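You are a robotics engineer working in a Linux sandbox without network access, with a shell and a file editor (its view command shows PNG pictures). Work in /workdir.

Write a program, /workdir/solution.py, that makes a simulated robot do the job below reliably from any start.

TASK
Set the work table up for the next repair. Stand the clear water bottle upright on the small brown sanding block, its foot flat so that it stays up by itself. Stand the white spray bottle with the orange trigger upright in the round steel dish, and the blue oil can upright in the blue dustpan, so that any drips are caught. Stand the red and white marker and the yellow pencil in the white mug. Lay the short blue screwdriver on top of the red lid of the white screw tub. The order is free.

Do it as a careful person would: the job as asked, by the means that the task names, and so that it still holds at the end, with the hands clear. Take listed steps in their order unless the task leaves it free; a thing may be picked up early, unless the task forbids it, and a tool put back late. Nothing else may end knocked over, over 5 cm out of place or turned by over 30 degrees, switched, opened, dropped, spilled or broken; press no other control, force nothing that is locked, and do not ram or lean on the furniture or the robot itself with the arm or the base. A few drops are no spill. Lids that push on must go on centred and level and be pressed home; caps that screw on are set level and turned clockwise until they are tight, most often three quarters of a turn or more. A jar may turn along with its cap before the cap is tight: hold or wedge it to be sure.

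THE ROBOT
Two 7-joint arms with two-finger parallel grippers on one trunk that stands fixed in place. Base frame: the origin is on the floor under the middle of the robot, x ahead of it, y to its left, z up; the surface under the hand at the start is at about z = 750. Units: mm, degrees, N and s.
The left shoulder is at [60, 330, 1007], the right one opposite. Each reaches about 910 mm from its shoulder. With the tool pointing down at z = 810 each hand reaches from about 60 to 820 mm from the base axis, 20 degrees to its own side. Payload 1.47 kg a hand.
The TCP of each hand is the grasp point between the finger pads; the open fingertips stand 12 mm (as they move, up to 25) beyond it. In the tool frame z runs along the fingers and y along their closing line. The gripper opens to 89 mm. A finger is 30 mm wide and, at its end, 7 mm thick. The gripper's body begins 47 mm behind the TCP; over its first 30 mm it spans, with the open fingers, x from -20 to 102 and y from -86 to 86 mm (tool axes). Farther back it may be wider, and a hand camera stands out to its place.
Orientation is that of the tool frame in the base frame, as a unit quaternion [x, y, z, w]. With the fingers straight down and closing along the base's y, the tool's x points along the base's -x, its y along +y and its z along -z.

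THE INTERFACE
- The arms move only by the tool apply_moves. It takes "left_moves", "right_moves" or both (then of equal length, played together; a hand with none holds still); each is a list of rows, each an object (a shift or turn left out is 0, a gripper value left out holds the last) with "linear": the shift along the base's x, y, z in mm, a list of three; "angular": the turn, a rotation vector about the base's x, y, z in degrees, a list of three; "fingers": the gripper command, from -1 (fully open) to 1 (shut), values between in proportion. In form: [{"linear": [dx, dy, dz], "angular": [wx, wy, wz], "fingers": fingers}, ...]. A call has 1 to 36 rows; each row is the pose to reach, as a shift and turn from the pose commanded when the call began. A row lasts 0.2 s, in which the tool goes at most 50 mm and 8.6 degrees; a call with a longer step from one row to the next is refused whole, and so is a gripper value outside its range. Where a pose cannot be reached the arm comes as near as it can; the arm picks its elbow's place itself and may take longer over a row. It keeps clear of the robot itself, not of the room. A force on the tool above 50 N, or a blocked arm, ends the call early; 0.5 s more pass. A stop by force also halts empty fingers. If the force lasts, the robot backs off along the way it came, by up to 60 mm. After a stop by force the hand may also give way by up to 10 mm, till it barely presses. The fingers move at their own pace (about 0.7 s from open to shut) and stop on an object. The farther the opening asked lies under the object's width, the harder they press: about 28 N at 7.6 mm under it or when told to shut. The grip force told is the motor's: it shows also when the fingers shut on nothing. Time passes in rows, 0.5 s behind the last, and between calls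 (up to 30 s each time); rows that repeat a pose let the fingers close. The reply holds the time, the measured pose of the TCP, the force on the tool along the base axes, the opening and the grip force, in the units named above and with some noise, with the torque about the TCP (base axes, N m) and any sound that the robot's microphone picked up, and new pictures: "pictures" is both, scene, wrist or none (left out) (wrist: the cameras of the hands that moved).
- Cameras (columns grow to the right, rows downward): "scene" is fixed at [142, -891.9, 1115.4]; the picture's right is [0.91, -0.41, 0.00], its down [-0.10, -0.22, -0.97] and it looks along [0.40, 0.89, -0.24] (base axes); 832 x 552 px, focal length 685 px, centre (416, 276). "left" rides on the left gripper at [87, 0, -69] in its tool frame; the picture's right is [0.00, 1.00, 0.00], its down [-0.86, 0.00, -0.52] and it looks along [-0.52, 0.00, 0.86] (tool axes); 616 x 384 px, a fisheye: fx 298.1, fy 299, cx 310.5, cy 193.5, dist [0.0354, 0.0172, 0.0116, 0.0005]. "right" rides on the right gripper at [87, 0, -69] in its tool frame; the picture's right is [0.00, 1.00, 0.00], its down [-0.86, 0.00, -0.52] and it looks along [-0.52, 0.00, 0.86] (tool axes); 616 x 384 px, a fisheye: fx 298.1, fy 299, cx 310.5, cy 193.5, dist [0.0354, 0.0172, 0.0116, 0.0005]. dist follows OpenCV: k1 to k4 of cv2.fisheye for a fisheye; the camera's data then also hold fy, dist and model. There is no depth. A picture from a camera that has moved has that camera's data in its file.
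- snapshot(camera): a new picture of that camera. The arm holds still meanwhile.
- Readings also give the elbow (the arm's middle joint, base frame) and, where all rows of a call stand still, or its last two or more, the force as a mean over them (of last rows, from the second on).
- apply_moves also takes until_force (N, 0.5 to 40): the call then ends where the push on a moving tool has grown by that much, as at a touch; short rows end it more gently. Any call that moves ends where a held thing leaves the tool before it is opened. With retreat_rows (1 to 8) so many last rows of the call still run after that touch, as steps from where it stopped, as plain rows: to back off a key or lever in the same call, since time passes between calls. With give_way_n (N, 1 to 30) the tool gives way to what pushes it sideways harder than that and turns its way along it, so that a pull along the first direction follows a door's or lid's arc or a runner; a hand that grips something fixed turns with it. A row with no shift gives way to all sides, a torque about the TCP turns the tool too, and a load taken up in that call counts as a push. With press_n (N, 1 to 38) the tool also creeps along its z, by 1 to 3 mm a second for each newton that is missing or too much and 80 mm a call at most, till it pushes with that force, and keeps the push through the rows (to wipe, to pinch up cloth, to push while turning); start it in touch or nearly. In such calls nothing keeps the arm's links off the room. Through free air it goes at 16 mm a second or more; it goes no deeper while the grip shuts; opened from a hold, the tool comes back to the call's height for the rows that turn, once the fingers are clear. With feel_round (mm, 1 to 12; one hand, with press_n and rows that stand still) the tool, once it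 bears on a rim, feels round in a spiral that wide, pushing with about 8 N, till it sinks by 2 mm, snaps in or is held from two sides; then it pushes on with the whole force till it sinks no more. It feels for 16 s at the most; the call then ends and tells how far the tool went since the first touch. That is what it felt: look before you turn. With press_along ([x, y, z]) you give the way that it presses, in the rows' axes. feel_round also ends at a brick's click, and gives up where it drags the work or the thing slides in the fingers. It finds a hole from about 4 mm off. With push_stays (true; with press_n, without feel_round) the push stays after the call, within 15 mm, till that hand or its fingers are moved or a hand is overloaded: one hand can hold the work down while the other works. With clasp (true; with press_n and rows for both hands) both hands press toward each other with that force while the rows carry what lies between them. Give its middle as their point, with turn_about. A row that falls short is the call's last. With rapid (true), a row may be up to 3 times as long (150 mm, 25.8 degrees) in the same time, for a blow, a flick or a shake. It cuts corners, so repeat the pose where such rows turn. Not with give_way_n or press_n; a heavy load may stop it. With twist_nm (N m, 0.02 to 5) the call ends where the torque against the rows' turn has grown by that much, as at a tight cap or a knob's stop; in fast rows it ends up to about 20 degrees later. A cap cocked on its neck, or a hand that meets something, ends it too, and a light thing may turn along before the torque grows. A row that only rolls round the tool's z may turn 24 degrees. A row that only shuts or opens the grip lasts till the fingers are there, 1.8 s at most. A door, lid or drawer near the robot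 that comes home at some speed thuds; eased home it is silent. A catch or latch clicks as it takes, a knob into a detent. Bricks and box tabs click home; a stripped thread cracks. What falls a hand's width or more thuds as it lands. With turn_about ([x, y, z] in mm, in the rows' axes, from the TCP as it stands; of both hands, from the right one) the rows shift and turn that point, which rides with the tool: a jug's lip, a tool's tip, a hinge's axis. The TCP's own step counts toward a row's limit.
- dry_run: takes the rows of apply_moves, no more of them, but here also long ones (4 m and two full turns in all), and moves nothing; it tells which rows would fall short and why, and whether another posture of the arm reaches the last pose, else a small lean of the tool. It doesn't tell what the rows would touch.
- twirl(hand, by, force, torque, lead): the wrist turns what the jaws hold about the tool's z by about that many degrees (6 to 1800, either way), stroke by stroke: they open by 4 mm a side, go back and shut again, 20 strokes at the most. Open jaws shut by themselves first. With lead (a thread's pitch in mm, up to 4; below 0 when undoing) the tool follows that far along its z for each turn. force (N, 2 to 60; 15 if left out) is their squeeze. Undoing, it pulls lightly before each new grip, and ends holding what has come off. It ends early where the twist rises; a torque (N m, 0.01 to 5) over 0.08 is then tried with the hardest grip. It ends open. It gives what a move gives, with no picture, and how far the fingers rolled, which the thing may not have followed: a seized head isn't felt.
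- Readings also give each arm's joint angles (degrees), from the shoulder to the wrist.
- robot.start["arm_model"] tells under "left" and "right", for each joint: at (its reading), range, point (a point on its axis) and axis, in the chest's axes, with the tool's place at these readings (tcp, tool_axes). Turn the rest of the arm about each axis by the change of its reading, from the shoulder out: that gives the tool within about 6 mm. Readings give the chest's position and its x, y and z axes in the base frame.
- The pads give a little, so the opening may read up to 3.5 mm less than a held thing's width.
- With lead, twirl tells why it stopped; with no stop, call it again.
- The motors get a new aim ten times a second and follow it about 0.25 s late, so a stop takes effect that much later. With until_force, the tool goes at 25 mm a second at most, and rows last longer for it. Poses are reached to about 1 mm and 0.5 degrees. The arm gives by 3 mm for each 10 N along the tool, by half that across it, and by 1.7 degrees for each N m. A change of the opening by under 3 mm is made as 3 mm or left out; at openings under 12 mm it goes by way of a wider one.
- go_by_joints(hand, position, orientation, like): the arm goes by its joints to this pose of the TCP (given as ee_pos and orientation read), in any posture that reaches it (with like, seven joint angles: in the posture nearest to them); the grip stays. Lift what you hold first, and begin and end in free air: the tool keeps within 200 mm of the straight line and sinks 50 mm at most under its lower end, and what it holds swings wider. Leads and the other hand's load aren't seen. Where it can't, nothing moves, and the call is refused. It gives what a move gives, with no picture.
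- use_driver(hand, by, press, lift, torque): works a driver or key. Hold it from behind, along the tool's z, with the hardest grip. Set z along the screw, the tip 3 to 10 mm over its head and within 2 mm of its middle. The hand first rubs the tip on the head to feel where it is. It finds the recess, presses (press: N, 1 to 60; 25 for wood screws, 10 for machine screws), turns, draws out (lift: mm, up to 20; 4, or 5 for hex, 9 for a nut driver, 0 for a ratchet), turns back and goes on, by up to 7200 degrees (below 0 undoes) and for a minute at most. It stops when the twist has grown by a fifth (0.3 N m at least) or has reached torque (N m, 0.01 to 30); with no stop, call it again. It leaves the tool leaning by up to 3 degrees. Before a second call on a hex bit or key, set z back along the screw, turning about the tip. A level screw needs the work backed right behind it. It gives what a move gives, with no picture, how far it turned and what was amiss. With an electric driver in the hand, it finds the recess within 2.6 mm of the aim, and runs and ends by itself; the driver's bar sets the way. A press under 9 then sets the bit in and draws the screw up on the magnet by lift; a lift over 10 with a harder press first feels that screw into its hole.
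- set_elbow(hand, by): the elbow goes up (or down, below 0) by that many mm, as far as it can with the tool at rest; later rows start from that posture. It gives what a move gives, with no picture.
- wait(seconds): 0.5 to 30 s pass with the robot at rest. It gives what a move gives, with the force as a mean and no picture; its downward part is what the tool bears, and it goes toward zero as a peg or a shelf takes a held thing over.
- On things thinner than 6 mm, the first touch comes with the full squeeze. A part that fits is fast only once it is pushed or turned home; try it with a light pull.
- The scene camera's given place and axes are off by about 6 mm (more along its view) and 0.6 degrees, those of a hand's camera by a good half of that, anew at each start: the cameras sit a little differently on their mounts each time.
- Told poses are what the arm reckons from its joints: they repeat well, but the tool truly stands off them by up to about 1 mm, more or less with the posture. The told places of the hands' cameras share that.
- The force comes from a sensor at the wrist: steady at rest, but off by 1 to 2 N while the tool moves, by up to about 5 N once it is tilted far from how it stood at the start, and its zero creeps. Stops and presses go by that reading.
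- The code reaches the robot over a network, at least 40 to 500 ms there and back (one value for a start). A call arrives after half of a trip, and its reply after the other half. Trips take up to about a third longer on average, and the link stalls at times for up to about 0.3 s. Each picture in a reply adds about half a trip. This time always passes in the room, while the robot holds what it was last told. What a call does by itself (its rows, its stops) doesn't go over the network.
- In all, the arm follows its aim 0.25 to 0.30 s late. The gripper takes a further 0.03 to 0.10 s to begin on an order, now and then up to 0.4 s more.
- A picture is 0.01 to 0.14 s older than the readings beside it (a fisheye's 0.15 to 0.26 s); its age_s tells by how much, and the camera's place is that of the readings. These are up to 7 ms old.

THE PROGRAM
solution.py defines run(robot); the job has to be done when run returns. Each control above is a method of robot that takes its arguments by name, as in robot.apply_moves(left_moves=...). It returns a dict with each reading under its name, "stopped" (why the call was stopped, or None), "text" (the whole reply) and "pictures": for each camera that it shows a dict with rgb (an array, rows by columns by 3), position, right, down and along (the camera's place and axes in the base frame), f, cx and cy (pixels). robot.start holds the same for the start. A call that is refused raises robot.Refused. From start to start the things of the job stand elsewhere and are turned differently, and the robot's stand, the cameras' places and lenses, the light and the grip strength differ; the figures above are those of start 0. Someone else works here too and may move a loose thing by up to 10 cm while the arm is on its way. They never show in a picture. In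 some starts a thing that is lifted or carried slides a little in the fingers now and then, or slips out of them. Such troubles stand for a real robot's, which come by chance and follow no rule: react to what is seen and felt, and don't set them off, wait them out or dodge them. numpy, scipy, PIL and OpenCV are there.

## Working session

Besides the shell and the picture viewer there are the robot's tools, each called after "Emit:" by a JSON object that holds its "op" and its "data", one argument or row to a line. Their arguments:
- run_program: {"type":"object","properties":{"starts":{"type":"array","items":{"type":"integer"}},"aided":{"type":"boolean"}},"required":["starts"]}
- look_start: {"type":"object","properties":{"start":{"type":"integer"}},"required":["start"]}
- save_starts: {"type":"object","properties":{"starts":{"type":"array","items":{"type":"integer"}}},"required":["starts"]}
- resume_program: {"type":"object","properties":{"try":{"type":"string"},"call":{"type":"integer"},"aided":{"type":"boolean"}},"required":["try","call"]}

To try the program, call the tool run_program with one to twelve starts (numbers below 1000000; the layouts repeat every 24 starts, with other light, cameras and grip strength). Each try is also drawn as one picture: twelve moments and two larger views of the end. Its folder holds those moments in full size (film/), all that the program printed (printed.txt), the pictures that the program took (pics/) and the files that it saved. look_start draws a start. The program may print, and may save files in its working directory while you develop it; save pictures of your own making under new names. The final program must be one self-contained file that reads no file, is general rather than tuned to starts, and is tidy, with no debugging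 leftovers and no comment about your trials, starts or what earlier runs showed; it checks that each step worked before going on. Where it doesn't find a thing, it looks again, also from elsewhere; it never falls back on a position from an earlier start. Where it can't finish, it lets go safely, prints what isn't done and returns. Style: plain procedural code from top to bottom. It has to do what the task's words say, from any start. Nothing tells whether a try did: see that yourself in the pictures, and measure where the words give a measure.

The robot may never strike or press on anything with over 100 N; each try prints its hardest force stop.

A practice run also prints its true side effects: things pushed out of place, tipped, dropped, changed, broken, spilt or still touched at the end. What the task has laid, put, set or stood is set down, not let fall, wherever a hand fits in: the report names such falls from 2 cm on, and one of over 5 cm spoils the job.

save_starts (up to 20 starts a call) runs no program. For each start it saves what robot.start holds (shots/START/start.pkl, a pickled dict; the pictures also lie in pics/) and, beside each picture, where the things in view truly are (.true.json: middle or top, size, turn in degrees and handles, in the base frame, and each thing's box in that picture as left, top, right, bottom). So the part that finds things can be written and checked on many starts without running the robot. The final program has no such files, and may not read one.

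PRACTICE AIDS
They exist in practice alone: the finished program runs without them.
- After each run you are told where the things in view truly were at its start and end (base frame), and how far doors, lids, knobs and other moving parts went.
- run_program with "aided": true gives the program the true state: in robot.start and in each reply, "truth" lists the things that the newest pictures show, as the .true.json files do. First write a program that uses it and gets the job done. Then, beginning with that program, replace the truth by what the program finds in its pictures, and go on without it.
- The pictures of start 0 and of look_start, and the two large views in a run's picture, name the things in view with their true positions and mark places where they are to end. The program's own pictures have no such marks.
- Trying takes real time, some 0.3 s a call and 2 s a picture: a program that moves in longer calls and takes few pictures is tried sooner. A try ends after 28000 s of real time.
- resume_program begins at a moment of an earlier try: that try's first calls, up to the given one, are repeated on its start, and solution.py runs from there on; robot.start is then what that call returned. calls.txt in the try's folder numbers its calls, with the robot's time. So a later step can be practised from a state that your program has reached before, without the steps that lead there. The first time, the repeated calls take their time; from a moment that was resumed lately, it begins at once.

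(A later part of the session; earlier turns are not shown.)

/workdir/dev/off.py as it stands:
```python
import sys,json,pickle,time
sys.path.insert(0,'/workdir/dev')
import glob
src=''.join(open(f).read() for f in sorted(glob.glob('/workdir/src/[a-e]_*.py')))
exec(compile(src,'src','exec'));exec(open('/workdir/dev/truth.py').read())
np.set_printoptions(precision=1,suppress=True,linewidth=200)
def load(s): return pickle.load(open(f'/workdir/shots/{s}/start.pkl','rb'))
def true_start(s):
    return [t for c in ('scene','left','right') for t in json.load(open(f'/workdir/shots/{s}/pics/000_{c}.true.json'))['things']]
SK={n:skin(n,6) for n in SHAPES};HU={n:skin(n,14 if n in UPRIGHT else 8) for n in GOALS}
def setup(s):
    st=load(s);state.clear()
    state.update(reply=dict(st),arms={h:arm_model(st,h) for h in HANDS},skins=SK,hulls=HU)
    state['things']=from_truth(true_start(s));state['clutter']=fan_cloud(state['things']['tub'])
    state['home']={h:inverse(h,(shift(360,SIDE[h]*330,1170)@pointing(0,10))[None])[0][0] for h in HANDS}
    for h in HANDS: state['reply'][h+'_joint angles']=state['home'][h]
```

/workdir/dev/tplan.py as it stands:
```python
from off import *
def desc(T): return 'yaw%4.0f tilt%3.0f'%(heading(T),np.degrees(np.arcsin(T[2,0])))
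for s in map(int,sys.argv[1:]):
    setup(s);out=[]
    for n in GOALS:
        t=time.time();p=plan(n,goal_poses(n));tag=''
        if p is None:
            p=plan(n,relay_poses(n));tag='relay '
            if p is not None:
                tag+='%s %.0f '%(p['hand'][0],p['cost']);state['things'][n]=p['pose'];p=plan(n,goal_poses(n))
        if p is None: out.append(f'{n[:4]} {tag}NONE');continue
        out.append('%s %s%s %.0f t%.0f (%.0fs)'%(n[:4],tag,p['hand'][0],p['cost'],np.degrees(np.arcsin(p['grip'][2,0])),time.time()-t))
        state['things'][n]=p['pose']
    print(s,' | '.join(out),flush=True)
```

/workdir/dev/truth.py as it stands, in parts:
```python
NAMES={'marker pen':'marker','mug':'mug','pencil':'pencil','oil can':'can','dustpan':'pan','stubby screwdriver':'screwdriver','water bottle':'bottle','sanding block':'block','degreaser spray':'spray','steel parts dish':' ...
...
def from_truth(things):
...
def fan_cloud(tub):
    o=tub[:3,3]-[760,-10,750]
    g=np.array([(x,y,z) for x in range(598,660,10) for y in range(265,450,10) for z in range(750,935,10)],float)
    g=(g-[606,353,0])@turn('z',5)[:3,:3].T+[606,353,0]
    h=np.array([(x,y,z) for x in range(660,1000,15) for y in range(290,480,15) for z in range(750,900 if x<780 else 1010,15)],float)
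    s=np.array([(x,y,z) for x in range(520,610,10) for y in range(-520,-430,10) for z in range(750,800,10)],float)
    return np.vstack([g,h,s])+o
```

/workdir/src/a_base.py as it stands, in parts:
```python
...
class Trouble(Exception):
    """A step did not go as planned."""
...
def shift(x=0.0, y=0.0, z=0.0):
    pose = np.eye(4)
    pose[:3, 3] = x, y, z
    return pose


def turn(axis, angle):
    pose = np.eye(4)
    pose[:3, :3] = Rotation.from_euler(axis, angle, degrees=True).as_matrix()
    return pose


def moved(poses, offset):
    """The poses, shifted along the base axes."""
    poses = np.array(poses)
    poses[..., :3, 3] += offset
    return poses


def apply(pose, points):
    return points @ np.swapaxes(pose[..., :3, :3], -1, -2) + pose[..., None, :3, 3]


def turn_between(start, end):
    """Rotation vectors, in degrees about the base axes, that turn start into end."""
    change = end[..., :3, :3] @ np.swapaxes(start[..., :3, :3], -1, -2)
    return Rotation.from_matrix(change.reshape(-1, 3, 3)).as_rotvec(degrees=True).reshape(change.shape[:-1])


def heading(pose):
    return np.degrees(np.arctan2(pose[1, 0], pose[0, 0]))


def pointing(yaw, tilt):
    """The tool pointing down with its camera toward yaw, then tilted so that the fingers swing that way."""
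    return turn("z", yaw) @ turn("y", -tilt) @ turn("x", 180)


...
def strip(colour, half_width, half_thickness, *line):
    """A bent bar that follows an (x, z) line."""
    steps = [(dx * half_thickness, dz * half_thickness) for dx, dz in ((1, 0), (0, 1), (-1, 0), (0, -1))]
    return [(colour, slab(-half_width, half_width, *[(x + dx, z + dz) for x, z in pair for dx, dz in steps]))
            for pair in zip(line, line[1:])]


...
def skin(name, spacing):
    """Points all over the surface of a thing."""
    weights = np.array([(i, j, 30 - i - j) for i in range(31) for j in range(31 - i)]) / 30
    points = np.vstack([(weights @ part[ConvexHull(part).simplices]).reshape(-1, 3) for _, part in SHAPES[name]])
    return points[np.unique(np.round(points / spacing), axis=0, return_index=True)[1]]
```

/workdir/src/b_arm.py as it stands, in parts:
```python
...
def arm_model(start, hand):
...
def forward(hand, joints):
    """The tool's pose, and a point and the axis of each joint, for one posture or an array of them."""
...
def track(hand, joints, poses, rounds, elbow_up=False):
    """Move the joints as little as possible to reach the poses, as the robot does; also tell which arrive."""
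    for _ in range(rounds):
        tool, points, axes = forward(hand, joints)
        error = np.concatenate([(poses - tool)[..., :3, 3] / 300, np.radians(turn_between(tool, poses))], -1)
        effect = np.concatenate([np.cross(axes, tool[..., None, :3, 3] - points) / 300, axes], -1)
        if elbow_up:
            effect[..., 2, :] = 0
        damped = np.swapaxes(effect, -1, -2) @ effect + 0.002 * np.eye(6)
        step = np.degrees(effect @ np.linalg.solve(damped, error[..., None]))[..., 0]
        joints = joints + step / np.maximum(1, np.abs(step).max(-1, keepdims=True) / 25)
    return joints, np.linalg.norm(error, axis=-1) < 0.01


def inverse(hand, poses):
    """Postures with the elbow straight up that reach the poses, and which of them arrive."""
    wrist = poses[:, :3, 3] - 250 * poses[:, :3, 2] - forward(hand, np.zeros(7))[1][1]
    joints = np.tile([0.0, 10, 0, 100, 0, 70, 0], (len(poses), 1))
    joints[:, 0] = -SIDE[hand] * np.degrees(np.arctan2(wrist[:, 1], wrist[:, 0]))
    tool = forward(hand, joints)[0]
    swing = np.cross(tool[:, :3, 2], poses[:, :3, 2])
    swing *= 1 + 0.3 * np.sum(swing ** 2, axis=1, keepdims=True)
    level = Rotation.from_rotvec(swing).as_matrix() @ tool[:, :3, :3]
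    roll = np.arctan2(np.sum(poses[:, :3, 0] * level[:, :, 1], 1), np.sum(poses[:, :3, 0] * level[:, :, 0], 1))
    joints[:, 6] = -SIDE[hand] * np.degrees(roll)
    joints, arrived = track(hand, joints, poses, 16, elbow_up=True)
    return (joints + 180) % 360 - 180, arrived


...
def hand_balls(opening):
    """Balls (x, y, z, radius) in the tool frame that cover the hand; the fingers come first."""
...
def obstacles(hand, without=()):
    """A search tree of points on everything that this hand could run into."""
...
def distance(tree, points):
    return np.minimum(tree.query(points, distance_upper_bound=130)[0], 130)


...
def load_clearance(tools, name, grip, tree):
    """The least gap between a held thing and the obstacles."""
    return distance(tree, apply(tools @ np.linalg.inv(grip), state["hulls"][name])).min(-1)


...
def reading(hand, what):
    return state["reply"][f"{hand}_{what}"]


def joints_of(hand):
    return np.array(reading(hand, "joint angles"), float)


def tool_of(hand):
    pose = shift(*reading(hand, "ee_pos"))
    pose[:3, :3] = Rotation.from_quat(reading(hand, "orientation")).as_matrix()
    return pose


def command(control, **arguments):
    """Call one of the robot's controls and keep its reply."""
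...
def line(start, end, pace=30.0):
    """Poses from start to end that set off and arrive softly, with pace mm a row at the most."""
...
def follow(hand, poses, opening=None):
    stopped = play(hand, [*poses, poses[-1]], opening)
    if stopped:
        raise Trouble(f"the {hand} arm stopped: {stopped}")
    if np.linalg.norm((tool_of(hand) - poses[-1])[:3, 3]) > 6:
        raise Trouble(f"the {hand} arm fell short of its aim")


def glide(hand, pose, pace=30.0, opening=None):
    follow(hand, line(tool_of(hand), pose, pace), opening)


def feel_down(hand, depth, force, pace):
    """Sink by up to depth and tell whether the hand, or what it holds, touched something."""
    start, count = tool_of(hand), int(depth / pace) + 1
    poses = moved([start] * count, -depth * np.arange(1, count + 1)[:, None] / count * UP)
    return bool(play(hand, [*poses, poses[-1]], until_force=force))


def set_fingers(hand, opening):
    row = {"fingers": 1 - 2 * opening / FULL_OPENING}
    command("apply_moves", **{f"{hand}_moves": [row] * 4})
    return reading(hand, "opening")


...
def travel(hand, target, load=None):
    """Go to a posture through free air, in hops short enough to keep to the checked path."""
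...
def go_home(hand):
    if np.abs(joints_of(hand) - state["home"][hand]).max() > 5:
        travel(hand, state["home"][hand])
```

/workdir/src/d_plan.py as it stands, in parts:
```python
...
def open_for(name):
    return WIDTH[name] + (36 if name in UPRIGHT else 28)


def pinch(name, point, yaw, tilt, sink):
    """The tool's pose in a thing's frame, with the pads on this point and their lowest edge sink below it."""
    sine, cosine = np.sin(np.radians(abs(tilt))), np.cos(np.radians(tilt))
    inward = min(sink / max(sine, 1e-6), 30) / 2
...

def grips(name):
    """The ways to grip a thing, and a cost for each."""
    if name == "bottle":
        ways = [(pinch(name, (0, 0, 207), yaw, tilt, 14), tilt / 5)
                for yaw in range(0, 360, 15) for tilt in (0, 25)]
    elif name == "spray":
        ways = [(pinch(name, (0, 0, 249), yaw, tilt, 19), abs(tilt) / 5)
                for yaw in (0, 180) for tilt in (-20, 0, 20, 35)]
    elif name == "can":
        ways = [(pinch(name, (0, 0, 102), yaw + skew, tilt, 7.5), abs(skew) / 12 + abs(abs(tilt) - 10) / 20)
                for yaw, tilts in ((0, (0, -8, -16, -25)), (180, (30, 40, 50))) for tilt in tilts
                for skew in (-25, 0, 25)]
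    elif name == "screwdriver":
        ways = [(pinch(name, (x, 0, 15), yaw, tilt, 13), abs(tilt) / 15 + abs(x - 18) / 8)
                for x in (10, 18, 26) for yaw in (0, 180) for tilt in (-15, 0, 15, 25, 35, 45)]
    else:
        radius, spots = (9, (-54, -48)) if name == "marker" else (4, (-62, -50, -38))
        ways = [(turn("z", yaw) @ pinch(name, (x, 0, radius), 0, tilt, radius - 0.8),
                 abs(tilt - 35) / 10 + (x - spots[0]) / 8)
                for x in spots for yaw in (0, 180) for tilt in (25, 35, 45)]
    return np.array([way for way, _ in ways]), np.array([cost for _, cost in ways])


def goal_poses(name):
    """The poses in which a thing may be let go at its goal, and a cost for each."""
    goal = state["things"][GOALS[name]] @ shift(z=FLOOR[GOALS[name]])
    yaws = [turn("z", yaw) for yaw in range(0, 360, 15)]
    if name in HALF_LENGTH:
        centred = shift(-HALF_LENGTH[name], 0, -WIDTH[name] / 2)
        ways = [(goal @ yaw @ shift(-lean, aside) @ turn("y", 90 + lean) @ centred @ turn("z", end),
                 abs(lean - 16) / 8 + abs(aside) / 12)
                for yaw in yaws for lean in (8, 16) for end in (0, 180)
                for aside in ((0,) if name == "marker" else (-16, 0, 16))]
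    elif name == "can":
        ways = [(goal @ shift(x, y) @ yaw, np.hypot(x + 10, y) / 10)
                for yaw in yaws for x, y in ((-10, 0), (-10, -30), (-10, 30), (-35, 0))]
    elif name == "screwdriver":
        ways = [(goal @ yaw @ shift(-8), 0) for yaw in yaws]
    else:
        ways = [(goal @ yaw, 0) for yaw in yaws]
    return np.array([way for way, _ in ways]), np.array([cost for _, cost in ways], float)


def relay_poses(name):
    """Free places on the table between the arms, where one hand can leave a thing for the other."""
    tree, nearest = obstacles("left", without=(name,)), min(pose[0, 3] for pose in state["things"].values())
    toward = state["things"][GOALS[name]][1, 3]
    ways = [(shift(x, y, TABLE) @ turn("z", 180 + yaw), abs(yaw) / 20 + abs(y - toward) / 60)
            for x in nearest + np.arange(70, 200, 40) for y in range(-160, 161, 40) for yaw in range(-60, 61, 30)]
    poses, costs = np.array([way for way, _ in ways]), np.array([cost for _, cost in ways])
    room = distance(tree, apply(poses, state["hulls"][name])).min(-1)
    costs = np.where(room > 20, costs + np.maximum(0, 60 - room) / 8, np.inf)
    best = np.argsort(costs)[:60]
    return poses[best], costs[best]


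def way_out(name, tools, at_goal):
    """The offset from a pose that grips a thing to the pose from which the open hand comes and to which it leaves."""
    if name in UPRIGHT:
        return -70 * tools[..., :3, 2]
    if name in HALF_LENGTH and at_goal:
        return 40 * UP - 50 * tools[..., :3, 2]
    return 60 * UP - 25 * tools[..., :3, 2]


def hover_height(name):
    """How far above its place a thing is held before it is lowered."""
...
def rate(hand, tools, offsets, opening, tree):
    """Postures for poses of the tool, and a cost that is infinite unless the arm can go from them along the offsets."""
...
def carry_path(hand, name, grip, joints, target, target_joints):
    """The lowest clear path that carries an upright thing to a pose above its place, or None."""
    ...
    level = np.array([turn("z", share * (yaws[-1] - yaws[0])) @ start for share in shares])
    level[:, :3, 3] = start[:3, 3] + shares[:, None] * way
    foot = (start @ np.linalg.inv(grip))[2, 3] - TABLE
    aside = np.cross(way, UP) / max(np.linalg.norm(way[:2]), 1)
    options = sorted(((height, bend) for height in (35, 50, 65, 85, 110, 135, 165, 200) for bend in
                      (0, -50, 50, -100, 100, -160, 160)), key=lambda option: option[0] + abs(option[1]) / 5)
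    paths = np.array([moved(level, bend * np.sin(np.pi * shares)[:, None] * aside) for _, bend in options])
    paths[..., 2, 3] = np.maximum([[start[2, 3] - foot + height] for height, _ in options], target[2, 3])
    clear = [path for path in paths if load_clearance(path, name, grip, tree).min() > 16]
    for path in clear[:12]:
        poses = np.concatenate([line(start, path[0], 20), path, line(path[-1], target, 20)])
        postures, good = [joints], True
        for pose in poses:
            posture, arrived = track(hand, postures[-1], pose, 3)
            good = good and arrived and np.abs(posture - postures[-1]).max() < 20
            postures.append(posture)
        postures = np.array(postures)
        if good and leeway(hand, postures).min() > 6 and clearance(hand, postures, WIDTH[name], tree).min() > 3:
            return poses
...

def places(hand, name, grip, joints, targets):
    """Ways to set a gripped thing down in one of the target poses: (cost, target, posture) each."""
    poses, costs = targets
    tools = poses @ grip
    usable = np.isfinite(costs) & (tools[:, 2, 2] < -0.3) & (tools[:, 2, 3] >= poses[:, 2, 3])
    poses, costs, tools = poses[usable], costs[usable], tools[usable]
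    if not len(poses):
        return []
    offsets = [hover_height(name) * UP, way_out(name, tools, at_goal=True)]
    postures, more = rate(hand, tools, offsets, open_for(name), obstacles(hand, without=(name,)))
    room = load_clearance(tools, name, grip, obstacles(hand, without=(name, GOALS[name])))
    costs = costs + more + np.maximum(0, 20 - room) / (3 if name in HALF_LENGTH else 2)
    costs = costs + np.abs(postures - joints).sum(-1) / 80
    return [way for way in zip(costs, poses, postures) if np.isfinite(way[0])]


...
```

```bash
cd /workdir; python3 - <<'E'
import re
s=open('src/b_arm.py').read()
s=s.replace("""        error = np.concatenate([(poses - tool)[..., :3, 3] / 300, np.radians(turn_between(tool, poses))], -1)
""","""        twist = np.cross(tool[..., :3, :3], poses[..., :3, :3], axis=-2).sum(-1) / 2
        error = np.concatenate([(poses - tool)[..., :3, 3] / 300, twist], -1)
""")
s=s.replace("""    return joints, np.linalg.norm(error, axis=-1) < 0.01
""","""    return joints, np.abs(forward(hand, joints)[0] - poses)[..., :3, :].dot([100, 100, 100, 1]).max(-1) < 2
""")
s=s.replace("poses, 16, elbow_up","poses, 12, elbow_up")
open('src/b_arm.py','w').write(s)

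s=open('src/d_plan.py').read()
a=s.index("    else:\n        radius, spots");b=s.index("    return np.array([way for way, _ in ways]), np.array([cost for _, cost in ways])\n")
s=s[:a]+'''    else:
        radius, spots = (9, (-54, -48)) if name == "marker" else (4, (-62, -50, -38))
        ways = [(turn("z", yaw) @ pinch(name, (x, 0, radius), 0, tilt, radius - 0.8),
                 abs(tilt - 35) / 10 + (x - spots[0]) / 8)
                for x in spots for yaw in (0, 180) for tilt in (25, 35, 45)]
        ways += [(pinch(name, (x, 0, radius), yaw, 0, radius - 0.8), abs(x) / 15)
                 for x in (-50, -25, 0, 25, 50) for yaw in (0, 180)]
'''+s[b:]
s=s.replace("for yaw in yaws for x, y in ((-10, 0), (-10, -30), (-10, 30), (-35, 0))]","for yaw in yaws for x, y in ((-10, 0), (-10, -30), (-10, 30))]")
s=s.replace("for yaw in range(0, 360, 15)]\n    if name in HALF","for yaw in range(0, 360, 18)]\n    if name in HALF")
a=s.index("def relay_poses");b=s.index("def way_out")
s=s[:a]+s[b:]
a=s.index("    clear = [path for path in paths");b=s.index("        poses = np.concatenate([line(start, path[0]")
s=s[:a]+'''    tries = 0
    for path in paths:
        if tries == 6 or load_clearance(path[::2], name, grip, tree).min() < 18:
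            continue
        tries += 1
'''+s[b:]
a=s.index("def places(")
s=s[:a]+'''def pick_costs(hand, name, tools):
    """Postures and costs for taking hold of a thing with the tool in these poses."""
    tree = obstacles(hand, without=(name,))
    return rate(hand, tools, [way_out(name, tools, at_goal=False)], open_for(name), tree)


def place_costs(hand, name, ways, targets):
    """Postures and costs, by grip and target pose, for setting a thing down."""
    poses, costs = targets
    tools = poses[None] @ ways[:, None]
    costs = np.where((tools[..., 2, 2] < -0.35) & (tools[..., 2, 3] >= poses[:, 2, 3]), costs, np.inf)
    tree = obstacles(hand, without=(name, GOALS[name]))
    room = distance(tree, apply(poses, state["hulls"][name])).min(-1)
    costs = costs + np.maximum(0, 20 - room) / 3
    usable = np.isfinite(costs)
    postures = np.zeros((*costs.shape, 7))
    if usable.any():
        tree = tree if name == "screwdriver" else obstacles(hand, without=(name,))
        offsets = [hover_height(name) * UP, way_out(name, tools[usable], at_goal=True)]
        postures[usable], more = rate(hand, tools[usable], offsets, open_for(name), tree)
        costs[usable] += more
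    return postures, costs


def plan(name, targets):
    """The best hand, grip and posture with which to take a thing to one of the target poses, or None."""
    options = []
    ways, costs = grips(name)
    for hand in HANDS:
        starts, more = pick_costs(hand, name, state["things"][name] @ ways)
        usable = [i for i in np.argsort(costs + more)[:16] if np.isfinite(more[i])]
        if not usable:
            continue
        ends, totals = place_costs(hand, name, ways[usable], targets)
        totals += (costs + more)[usable, None] + np.abs(ends - starts[usable, None]).sum(-1) / 80
        options += [(totals[k, j], hand, ways[i], starts[i], targets[0][j], ends[k, j])
                    for k, i in enumerate(usable) for j in np.argsort(totals[k])[:2] if np.isfinite(totals[k, j])]
    for cost, hand, grip, posture, pose, end in sorted(options, key=lambda option: option[0])[:10]:
        above = moved(pose @ grip, hover_height(name) * UP)
        if name not in UPRIGHT or carry_path(hand, name, grip, posture, above, end) is not None:
            return {"cost": cost, "hand": hand, "grip": grip, "posture": posture, "pose": pose, "end": end}
    return None


def relay_poses(name):
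    """Free places on the table from which a thing can be taken to its goal with a fresh grip, and their costs."""
    front = np.sort([pose[0, 3] for pose in state["things"].values()])[1]
    poses = np.array([shift(x, y, TABLE) @ turn("z", yaw) for x in front + np.arange(50, 200, 35)
                      for y in range(-160, 241, 40) for yaw in range(0, 360, 30)])
    room = distance(obstacles("left", without=(name,)), apply(poses, state["hulls"][name])).min(-1)
    costs = np.maximum(0, 70 - room) / 6 + np.linalg.norm((poses - state["things"][name])[:, :2, 3], axis=1) / 100
    roomy = [i for i in np.argsort(costs)[:120] if room[i] > 20]
    poses, onward = poses[roomy], np.full(len(roomy), np.inf)
    ways, own = grips(name)
    for hand in HANDS if roomy else ():
        ending = own + place_costs(hand, name, ways, goal_poses(name))[1].min(1)
        for i in np.argsort(ending)[:6]:
            onward = np.minimum(onward, ending[i] + pick_costs(hand, name, poses @ ways[i])[1])
    best = np.argsort(costs[roomy] + onward)[:40]
    return poses[best], (costs[roomy] + onward)[best]


'''
open('src/d_plan.py','w').write(s)
E
cd dev; sed -i 's/skin(n,14 if n in UPRIGHT else 8)/skin(n,18 if n in UPRIGHT else 10)/' off.py; export OMP_NUM_THREADS=1; (python3 tplan.py 0 1 2 3 4 5 6 7 8 9 10 11 > a.txt & python3 tplan.py 12 13 14 15 16 17 18 19 20 21 22 23 > b.txt; wait; cat a.txt b.txt)
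```

```text
0 scre r 4 t25 (0s) | mark relay r 13 l 8 t35 (4s) | penc r 12 t45 (1s) | can relay l 3 r 1 t-8 (10s) | spra l 1 t0 (0s) | bott r 1 t0 (0s)
1 scre r 5 t35 (0s) | mark l 7 t35 (0s) | penc r 12 t45 (1s) | can l 26 t50 (2s) | spra l 1 t0 (0s) | bott r 0 t0 (1s)
2 scre l 27 t35 (0s) | mark l 10 t35 (0s) | penc r 12 t45 (1s) | can r 2 t30 (4s) | spra l 1 t0 (0s) | bott r 0 t0 (0s)
3 scre l 6 t25 (0s) | mark l 22 t35 (0s) | penc l 13 t45 (1s) | can r 5 t30 (2s) | spra l 1 t0 (0s) | bott r 1 t0 (1s)
4 scre r 8 t25 (1s) | mark r 8 t35 (0s) | penc l 28 t35 (0s) | can relay l 4 l 3 t-16 (20s) | spra l 2 t0 (0s) | bott r 1 t0 (0s)
5 scre r 5 t15 (0s) | mark r 9 t35 (0s) | penc l 10 t45 (1s) | can relay l 5 r 1 t-8 (11s) | spra l 0 t0 (1s) | bott r 1 t0 (1s)
6 scre l 7 t25 (0s) | mark r 9 t35 (1s) | penc r 11 t45 (1s) | can relay l 6 r 2 t30 (10s) | spra l 1 t0 (0s) | bott r 1 t0 (1s)
7 scre r 19 t25 (0s) | mark l 18 t35 (0s) | penc l 14 t35 (1s) | can r 5 t-25 (2s) | spra l 1 t0 (0s) | bott r 1 t0 (1s)
8 scre r 5 t25 (0s) | mark l 20 t35 (0s) | penc r 13 t45 (1s) | can relay l 4 r 1 t-8 (13s) | spra l 1 t0 (1s) | bott r 1 t0 (0s)
9 scre l 15 t35 (0s) | mark l 8 t35 (0s) | penc l 15 t35 (1s) | can r 3 t40 (2s) | spra l 1 t0 (1s) | bott r 0 t0 (1s)
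10 scre relay r 10 l 6 t35 (5s) | mark r 8 t35 (1s) | penc r 14 t35 (1s) | can r 2 t-16 (3s) | spra l 0 t0 (0s) | bott r 1 t0 (1s)
11 scre l 5 t-15 (0s) | mark l 9 t35 (0s) | penc l 14 t35 (1s) | can relay l 5 r 0 t-8 (19s) | spra l 1 t0 (1s) | bott r 1 t0 (0s)
12 scre l 5 t25 (0s) | mark relay r 10 l 8 t35 (4s) | penc l 14 t35 (1s) | can r 3 t-25 (3s) | spra l 1 t0 (0s) | bott r 1 t0 (1s)
13 scre l 4 t-15 (1s) | mark l 7 t35 (0s) | penc l 14 t45 (1s) | can relay l 2 r 2 t0 (10s) | spra l 1 t0 (1s) | bott r 1 t0 (1s)
14 scre r 5 t25 (0s) | mark l 9 t35 (0s) | penc l 13 t35 (1s) | can relay l 4 l 3 t-25 (11s) | spra l 2 t0 (0s) | bott r 1 t0 (1s)
15 scre l 19 t25 (0s) | mark l 8 t35 (0s) | penc r 15 t45 (1s) | can r 2 t-25 (3s) | spra l 1 t0 (1s) | bott r 0 t0 (0s)
16 scre r 4 t25 (0s) | mark r 9 t35 (0s) | penc r 10 t45 (1s) | can relay l 4 r 1 t-8 (10s) | spra l 1 t0 (0s) | bott r 1 t0 (1s)
17 scre r 3 t15 (1s) | mark l 14 t35 (0s) | penc l 16 t45 (1s) | can relay l 4 r 2 t-8 (12s) | spra l 1 t0 (1s) | bott r 1 t0 (0s)
18 scre r 10 t25 (0s) | mark l 9 t35 (0s) | penc r 12 t45 (1s) | can relay l 5 r 1 t0 (8s) | spra l 0 t0 (0s) | bott r 1 t0 (1s)
19 scre r 5 t25 (0s) | mark l 8 t35 (0s) | penc l 13 t45 (1s) | can relay l 4 r 1 t-8 (12s) | spra l 1 t0 (0s) | bott r 1 t0 (0s)
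20 scre l 6 t-15 (0s) | mark l 11 t35 (1s) | penc r 28 t35 (0s) | can l 10 t-16 (1s) | spra l 1 t0 (1s) | bott r 1 t0 (0s)
21 scre r 5 t35 (0s) | mark r 10 t35 (0s) | penc r 14 t45 (1s) | can r 4 t50 (2s) | spra l 1 t0 (1s) | bott r 0 t0 (1s)
22 scre r 5 t25 (0s) | mark r 9 t35 (1s) | penc l 19 t35 (0s) | can l 3 t-25 (2s) | spra l 1 t0 (0s) | bott r 1 t0 (0s)
23 scre r 17 t25 (0s) | mark relay l 11 r 9 t45 (4s) | penc l 13 t45 (1s) | can r 2 t-16 (4s) | spra l 1 t0 (0s) | bott r 1 t0 (0s)
```

```bash
cd /workdir; cat > src/e_steps.py <<'E'
# ---------------------------------------------------------------- the steps

def held_pose(hand, grip):
    return tool_of(hand) @ np.linalg.inv(grip)


def differ(name, one, other):
    """How far the points of a thing lie apart in two poses, at the most."""
    if name in ("bottle", "dish", "tub"):
        return np.linalg.norm((one - other)[:3, 3])
    points = np.vstack([part for _, part in SHAPES[name]])
    return np.linalg.norm(apply(one, points) - apply(other, points), axis=1).max()


def check_hold(hand, name):
    if abs(reading(hand, "opening") - WIDTH[name] + 1) > (3.5 if name == "pencil" else 6):
        raise Trouble(f"the {name} is not in the {hand} hand (opening {reading(hand, 'opening')} mm)")


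def take(name, way):
    """Grip a thing as planned and lift it a little."""
    hand, grip = way["hand"], way["grip"]
    planned = state["things"][name]
    out = way_out(name, planned @ grip, at_goal=False)
    set_fingers(hand, open_for(name))
    travel(hand, track(hand, way["posture"], moved(planned @ grip, out), 8)[0])
    look(hand, name)
    if differ(name, planned, state["things"][name]) > 20:
        raise Trouble(f"the {name} has been moved")
    aim = state["things"][name]
    tool = aim @ grip
    early = 10 * UP if name not in UPRIGHT else 0 * UP
    glide(hand, moved(tool, early), pace=16)
    look(hand, name)
    if differ(name, aim, state["things"][name]) > 8:
        glide(hand, moved(tool, out))
        raise Trouble(f"the {name} has been moved")
    if name not in UPRIGHT:
        touched = feel_down(hand, 14, force=4, pace=1.5)
        note("touch", touched, (tool_of(hand) - tool)[:3, 3].round(1), reading(hand, "ft_force"))
        if touched and tool_of(hand)[2, 3] > tool[2, 3] + 3:
            glide(hand, moved(tool, out))
            raise Trouble(f"the fingers met something above the {name}")
        glide(hand, moved(tool_of(hand), UP) if touched else tool)
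    set_fingers(hand, 0)
    note("grip", name, reading(hand, "opening"), reading(hand, "grasp_force"))
    state["held"] = hand, name, np.linalg.inv(state["things"][name]) @ tool_of(hand)
    check_hold(hand, name)
    glide(hand, moved(tool_of(hand), (25 if name in UPRIGHT else 50) * UP), pace=12)
    check_hold(hand, name)
    look(hand, name)


def bring(name, targets):
    """Carry the held thing to just above one of the target poses and return that pose."""
    hand, _, grip = state["held"]
    ends, costs = place_costs(hand, name, grip[None], targets)
    costs = costs[0] + np.abs(ends[0] - joints_of(hand)).sum(-1) / 80
    for i in [i for i in np.argsort(costs)[:8] if np.isfinite(costs[i])]:
        above = moved(targets[0][i] @ grip, hover_height(name) * UP)
        if name not in UPRIGHT:
            travel(hand, track(hand, ends[0, i], above, 8)[0], load=(name, grip))
            return targets[0][i]
        path = carry_path(hand, name, grip, joints_of(hand), above, ends[0, i])
        if path is not None:
            note("carry height", round((path @ np.linalg.inv(grip))[:, 2, 3].max() - TABLE), len(path))
            follow(hand, path)
            return targets[0][i]
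    raise Trouble(f"the {hand} hand finds no way to set the {name} down")


def set_down(name, pose):
    """Lower the held thing into this pose until it touches, let go and draw back."""
    hand, _, grip = state["held"]
    tool = pose @ grip
    glide(hand, moved(tool, 10 * UP), pace=14)
    touched = feel_down(hand, 22, force=4, pace=1.5)
    note("place touch", touched, (tool_of(hand) - tool)[:3, 3].round(1), reading(hand, "ft_force"))
    set_fingers(hand, open_for(name))
    state["things"][name], state["held"] = held_pose(hand, grip), None
    glide(hand, moved(tool_of(hand), way_out(name, tool, at_goal=True)), pace=16)
    look(hand, name)


def shift_thing(name, way, targets):
    go_home(HANDS[way["hand"] == "left"])
    take(name, way)
    pose = bring(name, targets())
    goal = state["things"][GOALS[name]]
    check_hold(way["hand"], name)
    look(way["hand"], GOALS[name])
    if differ(GOALS[name], goal, state["things"][GOALS[name]]) > 5:
        note("goal moved")
        pose = bring(name, targets())
    set_down(name, pose)


def put_away(name):
    way = plan(name, goal_poses(name))
    if way is None or way["cost"] > 25:
        places = relay_poses(name)
        first = plan(name, places)
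        if first is not None:
            note("relay", name, first["hand"], round(first["cost"]))
            shift_thing(name, first, lambda: places)
            way = plan(name, goal_poses(name))
    if way is None:
        raise Trouble(f"no hand can take the {name} to the {GOALS[name]}")
    note("plan", name, way["hand"], round(way["cost"]), round(np.degrees(np.arcsin(way["grip"][2, 0]))))
    shift_thing(name, way, lambda: goal_poses(name))


def run(robot):
    state.clear()
    state.update(robot=robot, reply=dict(robot.start), things={}, clutter=np.zeros((0, 3)), held=None,
                 arms={hand: arm_model(robot.start, hand) for hand in HANDS},
                 skins={name: skin(name, 6) for name in SHAPES},
                 hulls={name: skin(name, 18 if name in UPRIGHT else 10) for name in GOALS})
    state["home"] = {hand: inverse(hand, (shift(380, SIDE[hand] * 330, 1160) @ pointing(0, 10))[None])[0][0]
                     for hand in HANDS}
    survey()
    for name in GOALS:
        for attempt in range(3):
            try:
                put_away(name)
                break
            except Trouble as trouble:
                note("TROUBLE", trouble)
                if state["held"]:
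                    hand = state["held"][0]
                    state["held"] = None
                    set_fingers(hand, 70)
                    look(hand, name)
    for hand in HANDS:
        go_home(hand)
        look(hand, None)
E
cat > dev/aided.py <<'E'
def look(hand, name):
    reply = command("snapshot", camera=hand)
    found = from_truth(reply["truth"])
    for n, pose in found.items():
        if state["held"] and state["held"][1] == n:
            continue
        old = state["things"].get(n)
        if n in ("bottle", "dish", "tub") and old is not None:
            pose[:3, :3] = old[:3, :3]
        state["things"][n] = pose

def survey():
    state["things"] = from_truth(state["robot"].start["truth"])
    state["clutter"] = fan_cloud(state["things"]["tub"])
    for hand in HANDS:
        for x, y, z, yaw, tilt in ((520, 130, 1130, -20, 20), (600, 330, 1130, 0, 30), (470, 480, 1130, 20, 15)):
            s = SIDE[hand]
            if hand == "right" and y > 400: y = 400
            travel(hand, inverse(hand, (shift(x, s * y, z) @ pointing(s * yaw, tilt))[None])[0][0])
            look(hand, None)
        go_home(hand)
E
cat > dev/logwrap.py <<'E'
import pickle as _pickle, time as _time, traceback as _tb
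_log = []; _last = {}
def note(*a):
    print('[%d %.0fs]' % (len(_log), state["reply"]["clock"]), *a)
class _Spy:
    def __init__(s, r): s.r = r; s.start = r.start; s.Refused = r.Refused
    def __getattr__(s, n):
        def f(**k):
            t = _time.time(); out = getattr(s.r, n)(**k)
            e = {a: b for a, b in out.items() if a != 'text'}
            e['call'] = n; e['args'] = {a: (b if not a.endswith('moves') else len(b)) for a, b in k.items()}; e['real'] = _time.time() - t
            e['held'] = state.get('held'); e['things'] = dict(state.get('things', {}))
            _log.append(e)
            if out.get('stopped') and 'until_force' not in k: note('STOPPED', out['stopped'])
            for a in out:
                if 'sound' in a: note('SOUND', out[a])
            for t in out.get('truth', []):
                key = t['name'] + (str(t['size'][0]) if t['name'] == 'lid' else '')
                if 'size' not in t or key in ('screw', 'base plate'): continue
                h = state.get('held'); mine = h and (NAMES.get(key) == h[1] or (key == 'lid32.0' and h[1] == 'bottle'))
                c = np.array(t['centre'])
                if mine and key != 'lid32.0':
                    T = tool_of_reply(out, h[0])
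                    if T is not None:
                        rel = np.linalg.inv(T)[:3] @ np.r_[c, 1]
                        if 'rel' in _last and np.linalg.norm(rel - _last['rel']) > 3.5: note('  ~slid', key, _last['rel'].round(), '->', rel.round(), c, 'tilt', t['tilt'], 'open', out[h[0] + '_opening'])
                        if 'rel' not in _last or np.linalg.norm(rel - _last['rel']) > 3.5: _last['rel'] = rel
                elif not mine and key in _last and np.linalg.norm(c - _last[key]) > 3:
                    note('  ~moved', key, _last[key], '->', c, 'tilt', t['tilt'], 'yaw', t['yaw'])
                if mine or key not in _last or np.linalg.norm(c - _last[key]) > 3: _last[key] = c
            if not state.get('held'): _last.pop('rel', None)
            return out
        return f
def tool_of_reply(r, h):
    if h + '_ee_pos' not in r: return None
    T = shift(*r[h + '_ee_pos']); T[:3, :3] = Rotation.from_quat(r[h + '_orientation']).as_matrix(); return T
_run = run
def run(robot):
    t = _time.time(); _log.clear(); _last.clear()
    try:
        _run(_Spy(robot))
    except Exception:
        print(_tb.format_exc())
    print('real %.0f s, cpu %.0f, in calls %.0f' % (_time.time() - t, _time.process_time(), sum(e['real'] for e in _log)))
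    for e in _log:
        for p in e.get('pictures', {}).values():
            p['png'] = cv2.imencode('.png', p['rgb'])[1].tobytes()
        e['pictures'] = {c: {a: b for a, b in p.items() if a != 'rgb'} for c, p in e.get('pictures', {}).items()}
    _pickle.dump((robot.start, _log), open('log.pkl', 'wb'))
E
cat > dev/build.py <<'E'
import sys,glob
mode=sys.argv[1]
R=lambda f:open('/workdir/'+f).read()
parts=sorted(glob.glob('/workdir/src/[a-e]_*.py'))
if mode=='aided': parts=[p for p in parts if '/c_' not in p]
s=''.join(open(p).read() for p in parts)
if mode=='aided': s+='\n\n'+R('dev/truth.py')+R('dev/aided.py')+R('dev/logwrap.py')
elif mode=='log': s+='\n\n'+R('dev/truth.py')+R('dev/logwrap.py')
else: s=''.join(l for l in s.splitlines(True) if not l.strip().startswith('note('))
compile(s,'solution','exec');open('/workdir/solution.py','w').write(s);print(mode,len(s.splitlines()),'lines')
E
python3 dev/build.py aided; cd dev; python3 - <<'E'
from off import *
for n in ('can','spray','bottle'):
    tree=cKDTree(skin(n,2));ways,c=grips(n);out=[]
    for g in ways[:21 if n!='bottle' else 2]:
        r=[]
        for w in (open_for(n),WIDTH[n]):
            b=hand_balls(w);d=np.min([tree.query(apply(moved(g,-k*g[:3,2]),b[:,:3]))[0]-b[:,3] for k in (0,10,20,40)],0)
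            fin=np.arange(len(b))<24
            r+=[d[fin].min(),d[~fin].min()]
        print(n,'%4.0f %3.0f'%(heading(g),np.degrees(np.arcsin(g[2,0]))),np.round(r))
E
```

```text
aided 821 lines
can  -25   0 [18.  8. -1.  8.]
can    0   0 [18.  9. -1.  9.]
can   25   0 [18.  8. -1.  8.]
can  -25  -8 [18. 18. -0. 18.]
can    0  -8 [18. 18. -0. 18.]
can   25  -8 [18. 18. -0. 18.]
can  -25 -16 [18. 24.  0. 24.]
can    0 -16 [18. 25.  0. 25.]
can   25 -16 [18. 24.  0. 24.]
can  -25 -25 [18. 29.  0. 29.]
can    0 -25 [18. 30.  0. 30.]
can   25 -25 [18. 29.  0. 29.]
can  155  30 [18. 31.  0. 31.]
can  180  30 [18. 29.  0. 29.]
can -155  30 [18. 30.  0. 30.]
can  155  40 [17. 26. -0. 26.]
can  180  40 [18. 25. -0. 25.]
can -155  40 [17. 26. -0. 26.]
can  155  50 [15. 20. -1. 20.]
can  180  50 [18. 18. -0. 18.]
can -155  50 [15. 20. -1. 20.]
spray    0 -20 [17. 32. -1. 32.]
spray    0   0 [17. 33. -1. 33.]
spray    0  20 [17. 29. -1. 29.]
spray    0  35 [17. 22. -1. 22.]
spray  180 -20 [17. 29. -1. 29.]
spray  180   0 [17. 33. -1. 33.]
spray  180  20 [17. 32. -1. 32.]
spray  180  35 [17. 29. -1. 29.]
bottle    0   0 [17. 48. -1. 48.]
bottle    0  25 [18. 48. -0. 48.]
```

Emit:
{"op": "run_program", "data": {
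  "starts": [2],
  "aided": true
}}

```text
start 2: the program ran to its end; ended at 280 s after 154 calls; force stops 0; side effects: none; picture: runs/005_start2/film.png
truly, at the start (base frame, mm): marker pen middle [430.0, -11.0, 759.0], turned -7.0 degrees; mug middle [668.0, 50.0, 797.0], turned 0.0 degrees; pencil middle [439.0, 59.0, 754.0], turned -21.0 degrees; oil can middle [591.0, 196.0, 843.0], turned -89.0 degrees; dustpan middle [674.0, -267.0, 782.0], turned 79.0 degrees; stubby screwdriver middle [467.0, 150.0, 765.0], turned 0.0 degrees; lid middle [810.0, 40.0, 816.0], turned -90.0 degrees; water bottle middle [450.0, -360.0, 856.0], turned -90.0 degrees; sanding block middle [410.0, -220.0, 765.0], turned -90.0 degrees; degreaser spray middle [415.0, 520.0, 885.0], turned -55.0 degrees; steel parts dish middle [433.0, 269.0, 771.0], turned -14.0 degrees; lid middle [450.0, -360.0, 960.0], turned -90.0 degrees; degreaser spray trigger middle [394.0, 550.0, 975.0], turned to -0.0 degrees (shut 0.0, open 20.0); base plate middle [656.0, 403.0, 839.0], turned 5.0 degrees; desk fan middle [747.0, 419.0, 841.0], turned 5.0 degrees
truly, at the end (base frame, mm): marker pen middle [640.0, 63.0, 821.0], turned -43.0 degrees; mug middle [668.0, 50.0, 797.0], turned 0.0 degrees; pencil middle [650.0, 28.0, 829.0], turned 122.0 degrees; oil can middle [689.0, -190.0, 847.0], turned -101.0 degrees; dustpan middle [674.0, -267.0, 782.0], turned 79.0 degrees; stubby screwdriver middle [815.0, 43.0, 836.0], turned -143.0 degrees; lid middle [810.0, 40.0, 816.0], turned -90.0 degrees; water bottle middle [410.0, -219.0, 886.0], turned -72.0 degrees; sanding block middle [410.0, -220.0, 765.0], turned -90.0 degrees; degreaser spray middle [433.0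, 268.0, 899.0], turned -86.0 degrees; steel parts dish middle [433.0, 269.0, 771.0], turned -14.0 degrees; degreaser spray trigger middle [430.0, 304.0, 989.0], turned to -0.0 degrees (shut 0.0, open 20.0); lid middle [410.0, -219.0, 990.0], turned -72.0 degrees; screw middle [669.0, 344.0, 900.0], turned 5.0 degrees; screw middle [643.0, 461.0, 900.0], turned 5.0 degrees; base plate middle [656.0, 403.0, 839.0], turned 5.0 degrees
truly, parts that move: degreaser spray trigger turns from 0 (shut) to 20 (open) degrees: -0 at the start, -0 to -0 on the way, -0 at the end; tilt joint turns from 0 (shut) to 45 (open) degrees: 13.6 at the start, 13.6 to 13.6 on the way, 13.6 at the end; speed dial turns from 0 (shut) to 120 (open) degrees: 0 at the start, 0 to 0 on the way, 0 at the end
[15 22s] relay screwdriver right 15
[22 38s] touch False [ 0.2 -0.8 -4.4] [0.2, 0.0, 0.0]
[24 42s] grip screwdriver 30.2 26.0
[31 54s] place touch True [0.1 0.3 0.1] [0.3, 0.2, 0.2]
[34 59s] plan screwdriver right 11 35
[41 70s] touch False [-0.3  0.6 -4.2] [0.4, 0.0, 0.3]
[43 73s] grip screwdriver 30.2 26.2
[49 82s]   ~slid stubby screwdriver [12. -0. 28.] -> [ 8. -0. 30.] [ 668. -176. 1111.] tilt 21 open 30.2
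[54 94s] place touch True [ 0.4 -0.   2.7] [0.7, 0.1, 0.9]
[57 98s] plan marker right 10 35
[65 112s] touch False [ 1.  -0.6 -1.7] [0.2, -0.4, 3.4]
[67 116s] grip marker 16.9 26.2
[72 123s]   ~slid marker pen [38.  1. 51.] -> [35.  2. 53.] [ 423. -332. 1114.] tilt 29 open 16.9
[74 127s]   ~slid marker pen [35.  2. 53.] -> [40.  1. 56.] [652.  49. 944.] tilt 100 open 16.9
[77 137s] place touch True [-0.9  0.9  5.1] [0.6, -0.4, 1.1]
[78 137s]   ~slid marker pen [40.  1. 56.] -> [49.  2. 43.] [638.  60. 822.] tilt 114 open 44.6
[80 141s] plan pencil right 10 35
[87 155s] touch True [ 0.2  0.7 -0.7] [0.3, -0.2, 0.7]
[89 158s] grip pencil 7.6 25.5
[98 174s] place touch True [0.3 0.3 0.5] [0.4, 0.1, 0.6]
[99 174s]   ~moved marker pen [638.  60. 822.] -> [640.  63. 821.] tilt 114 yaw -43.0
[99 174s]   ~slid pencil [38.  0. 58.] -> [58. -9. 50.] [650.  28. 829.] tilt 122 open 36.0
[101 179s] plan can right 2 30
[108 194s] grip can 40.0 26.0
[110 196s] carry height 50 36
[115 210s] place touch True [0.3 0.4 0.8] [0.4, -0.1, -1.9]
[118 215s] plan spray left 1 0
[126 229s] grip spray 24.1 25.9
[128 231s] carry height 64 26
[132 242s] place touch True [ 0.1 -0.1 12.2] [0.0, -0.5, -4.3]
[135 246s] plan bottle right 0 0
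[142 260s] grip bottle 31.0 26.2
[144 262s] carry height 60 17
[148 271s] place touch True [-0.   0.4 -0.1] [0.1, 0.0, -2.5]
real 447 s, cpu 16, in calls 432
```

View /workdir/runs/005_start2/film.png

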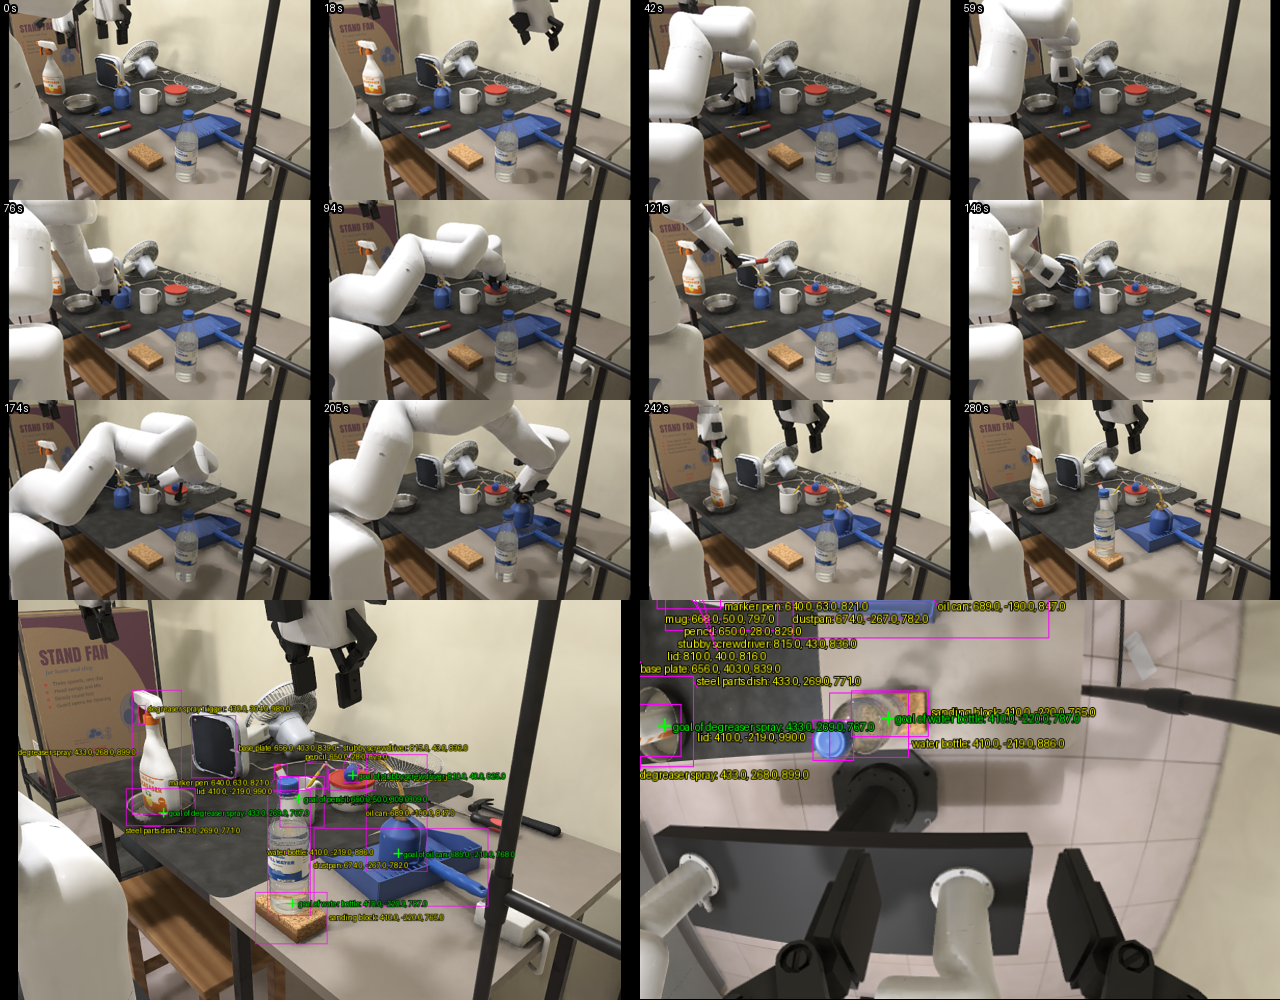

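```bash
cd /workdir; cat > dev/lg.py <<'E'
import pickle,glob,cv2,numpy as np
def logof(run):
    d=glob.glob(f'/workdir/runs/{int(run):03d}_*')[0]
    st,L=pickle.load(open(d+'/log.pkl','rb'))
    for e in L:
        for p in e['pictures'].values(): p['rgb']=cv2.imdecode(np.frombuffer(p['png'],np.uint8),1)
    return st,L
E
cd dev; python3 - <<'E'
from lg import *;import collections
st,L=logof(5);c=collections.defaultdict(list);t=0
for e in L: c[e['call']].append((e['real'],e['clock']-t));t=e['clock']
for k,v in c.items(): v=np.array(v);print(k,len(v),v.sum(0).round())
print([ (i+1,e['stopped']) for i,e in enumerate(L) if e['stopped']][:3])
print(L[12].keys())
for i in range(126,135):print(i+1,L[i]['call'],L[i]['left_ee_pos'],L[i]['left_ft_force'],L[i].get('left_mean force'),[(t['centre'],t['foot_top_z'],t['tilt']) for t in L[i]['truth'] if t['name']=='degreaser spray'])
for i in (110,111,112,113,114,115,116,117,143,144,145,146):print(i+1,L[i]['call'],L[i]['right_ft_force'],[(t['centre'],t['foot_top_z'],t['tilt']) for t in L[i]['truth'] if t['name']=='oil can'])
E
du -sh /workdir/runs/005_start2; df -h /workdir | tail -1
```

```text
37M	/workdir/runs/005_start2
/dev/vda        252G  1.7G   80G   2% /Traceback (most recent call last):
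  File "<stdin>", line 3, in <module>
KeyError: 'clock'
```

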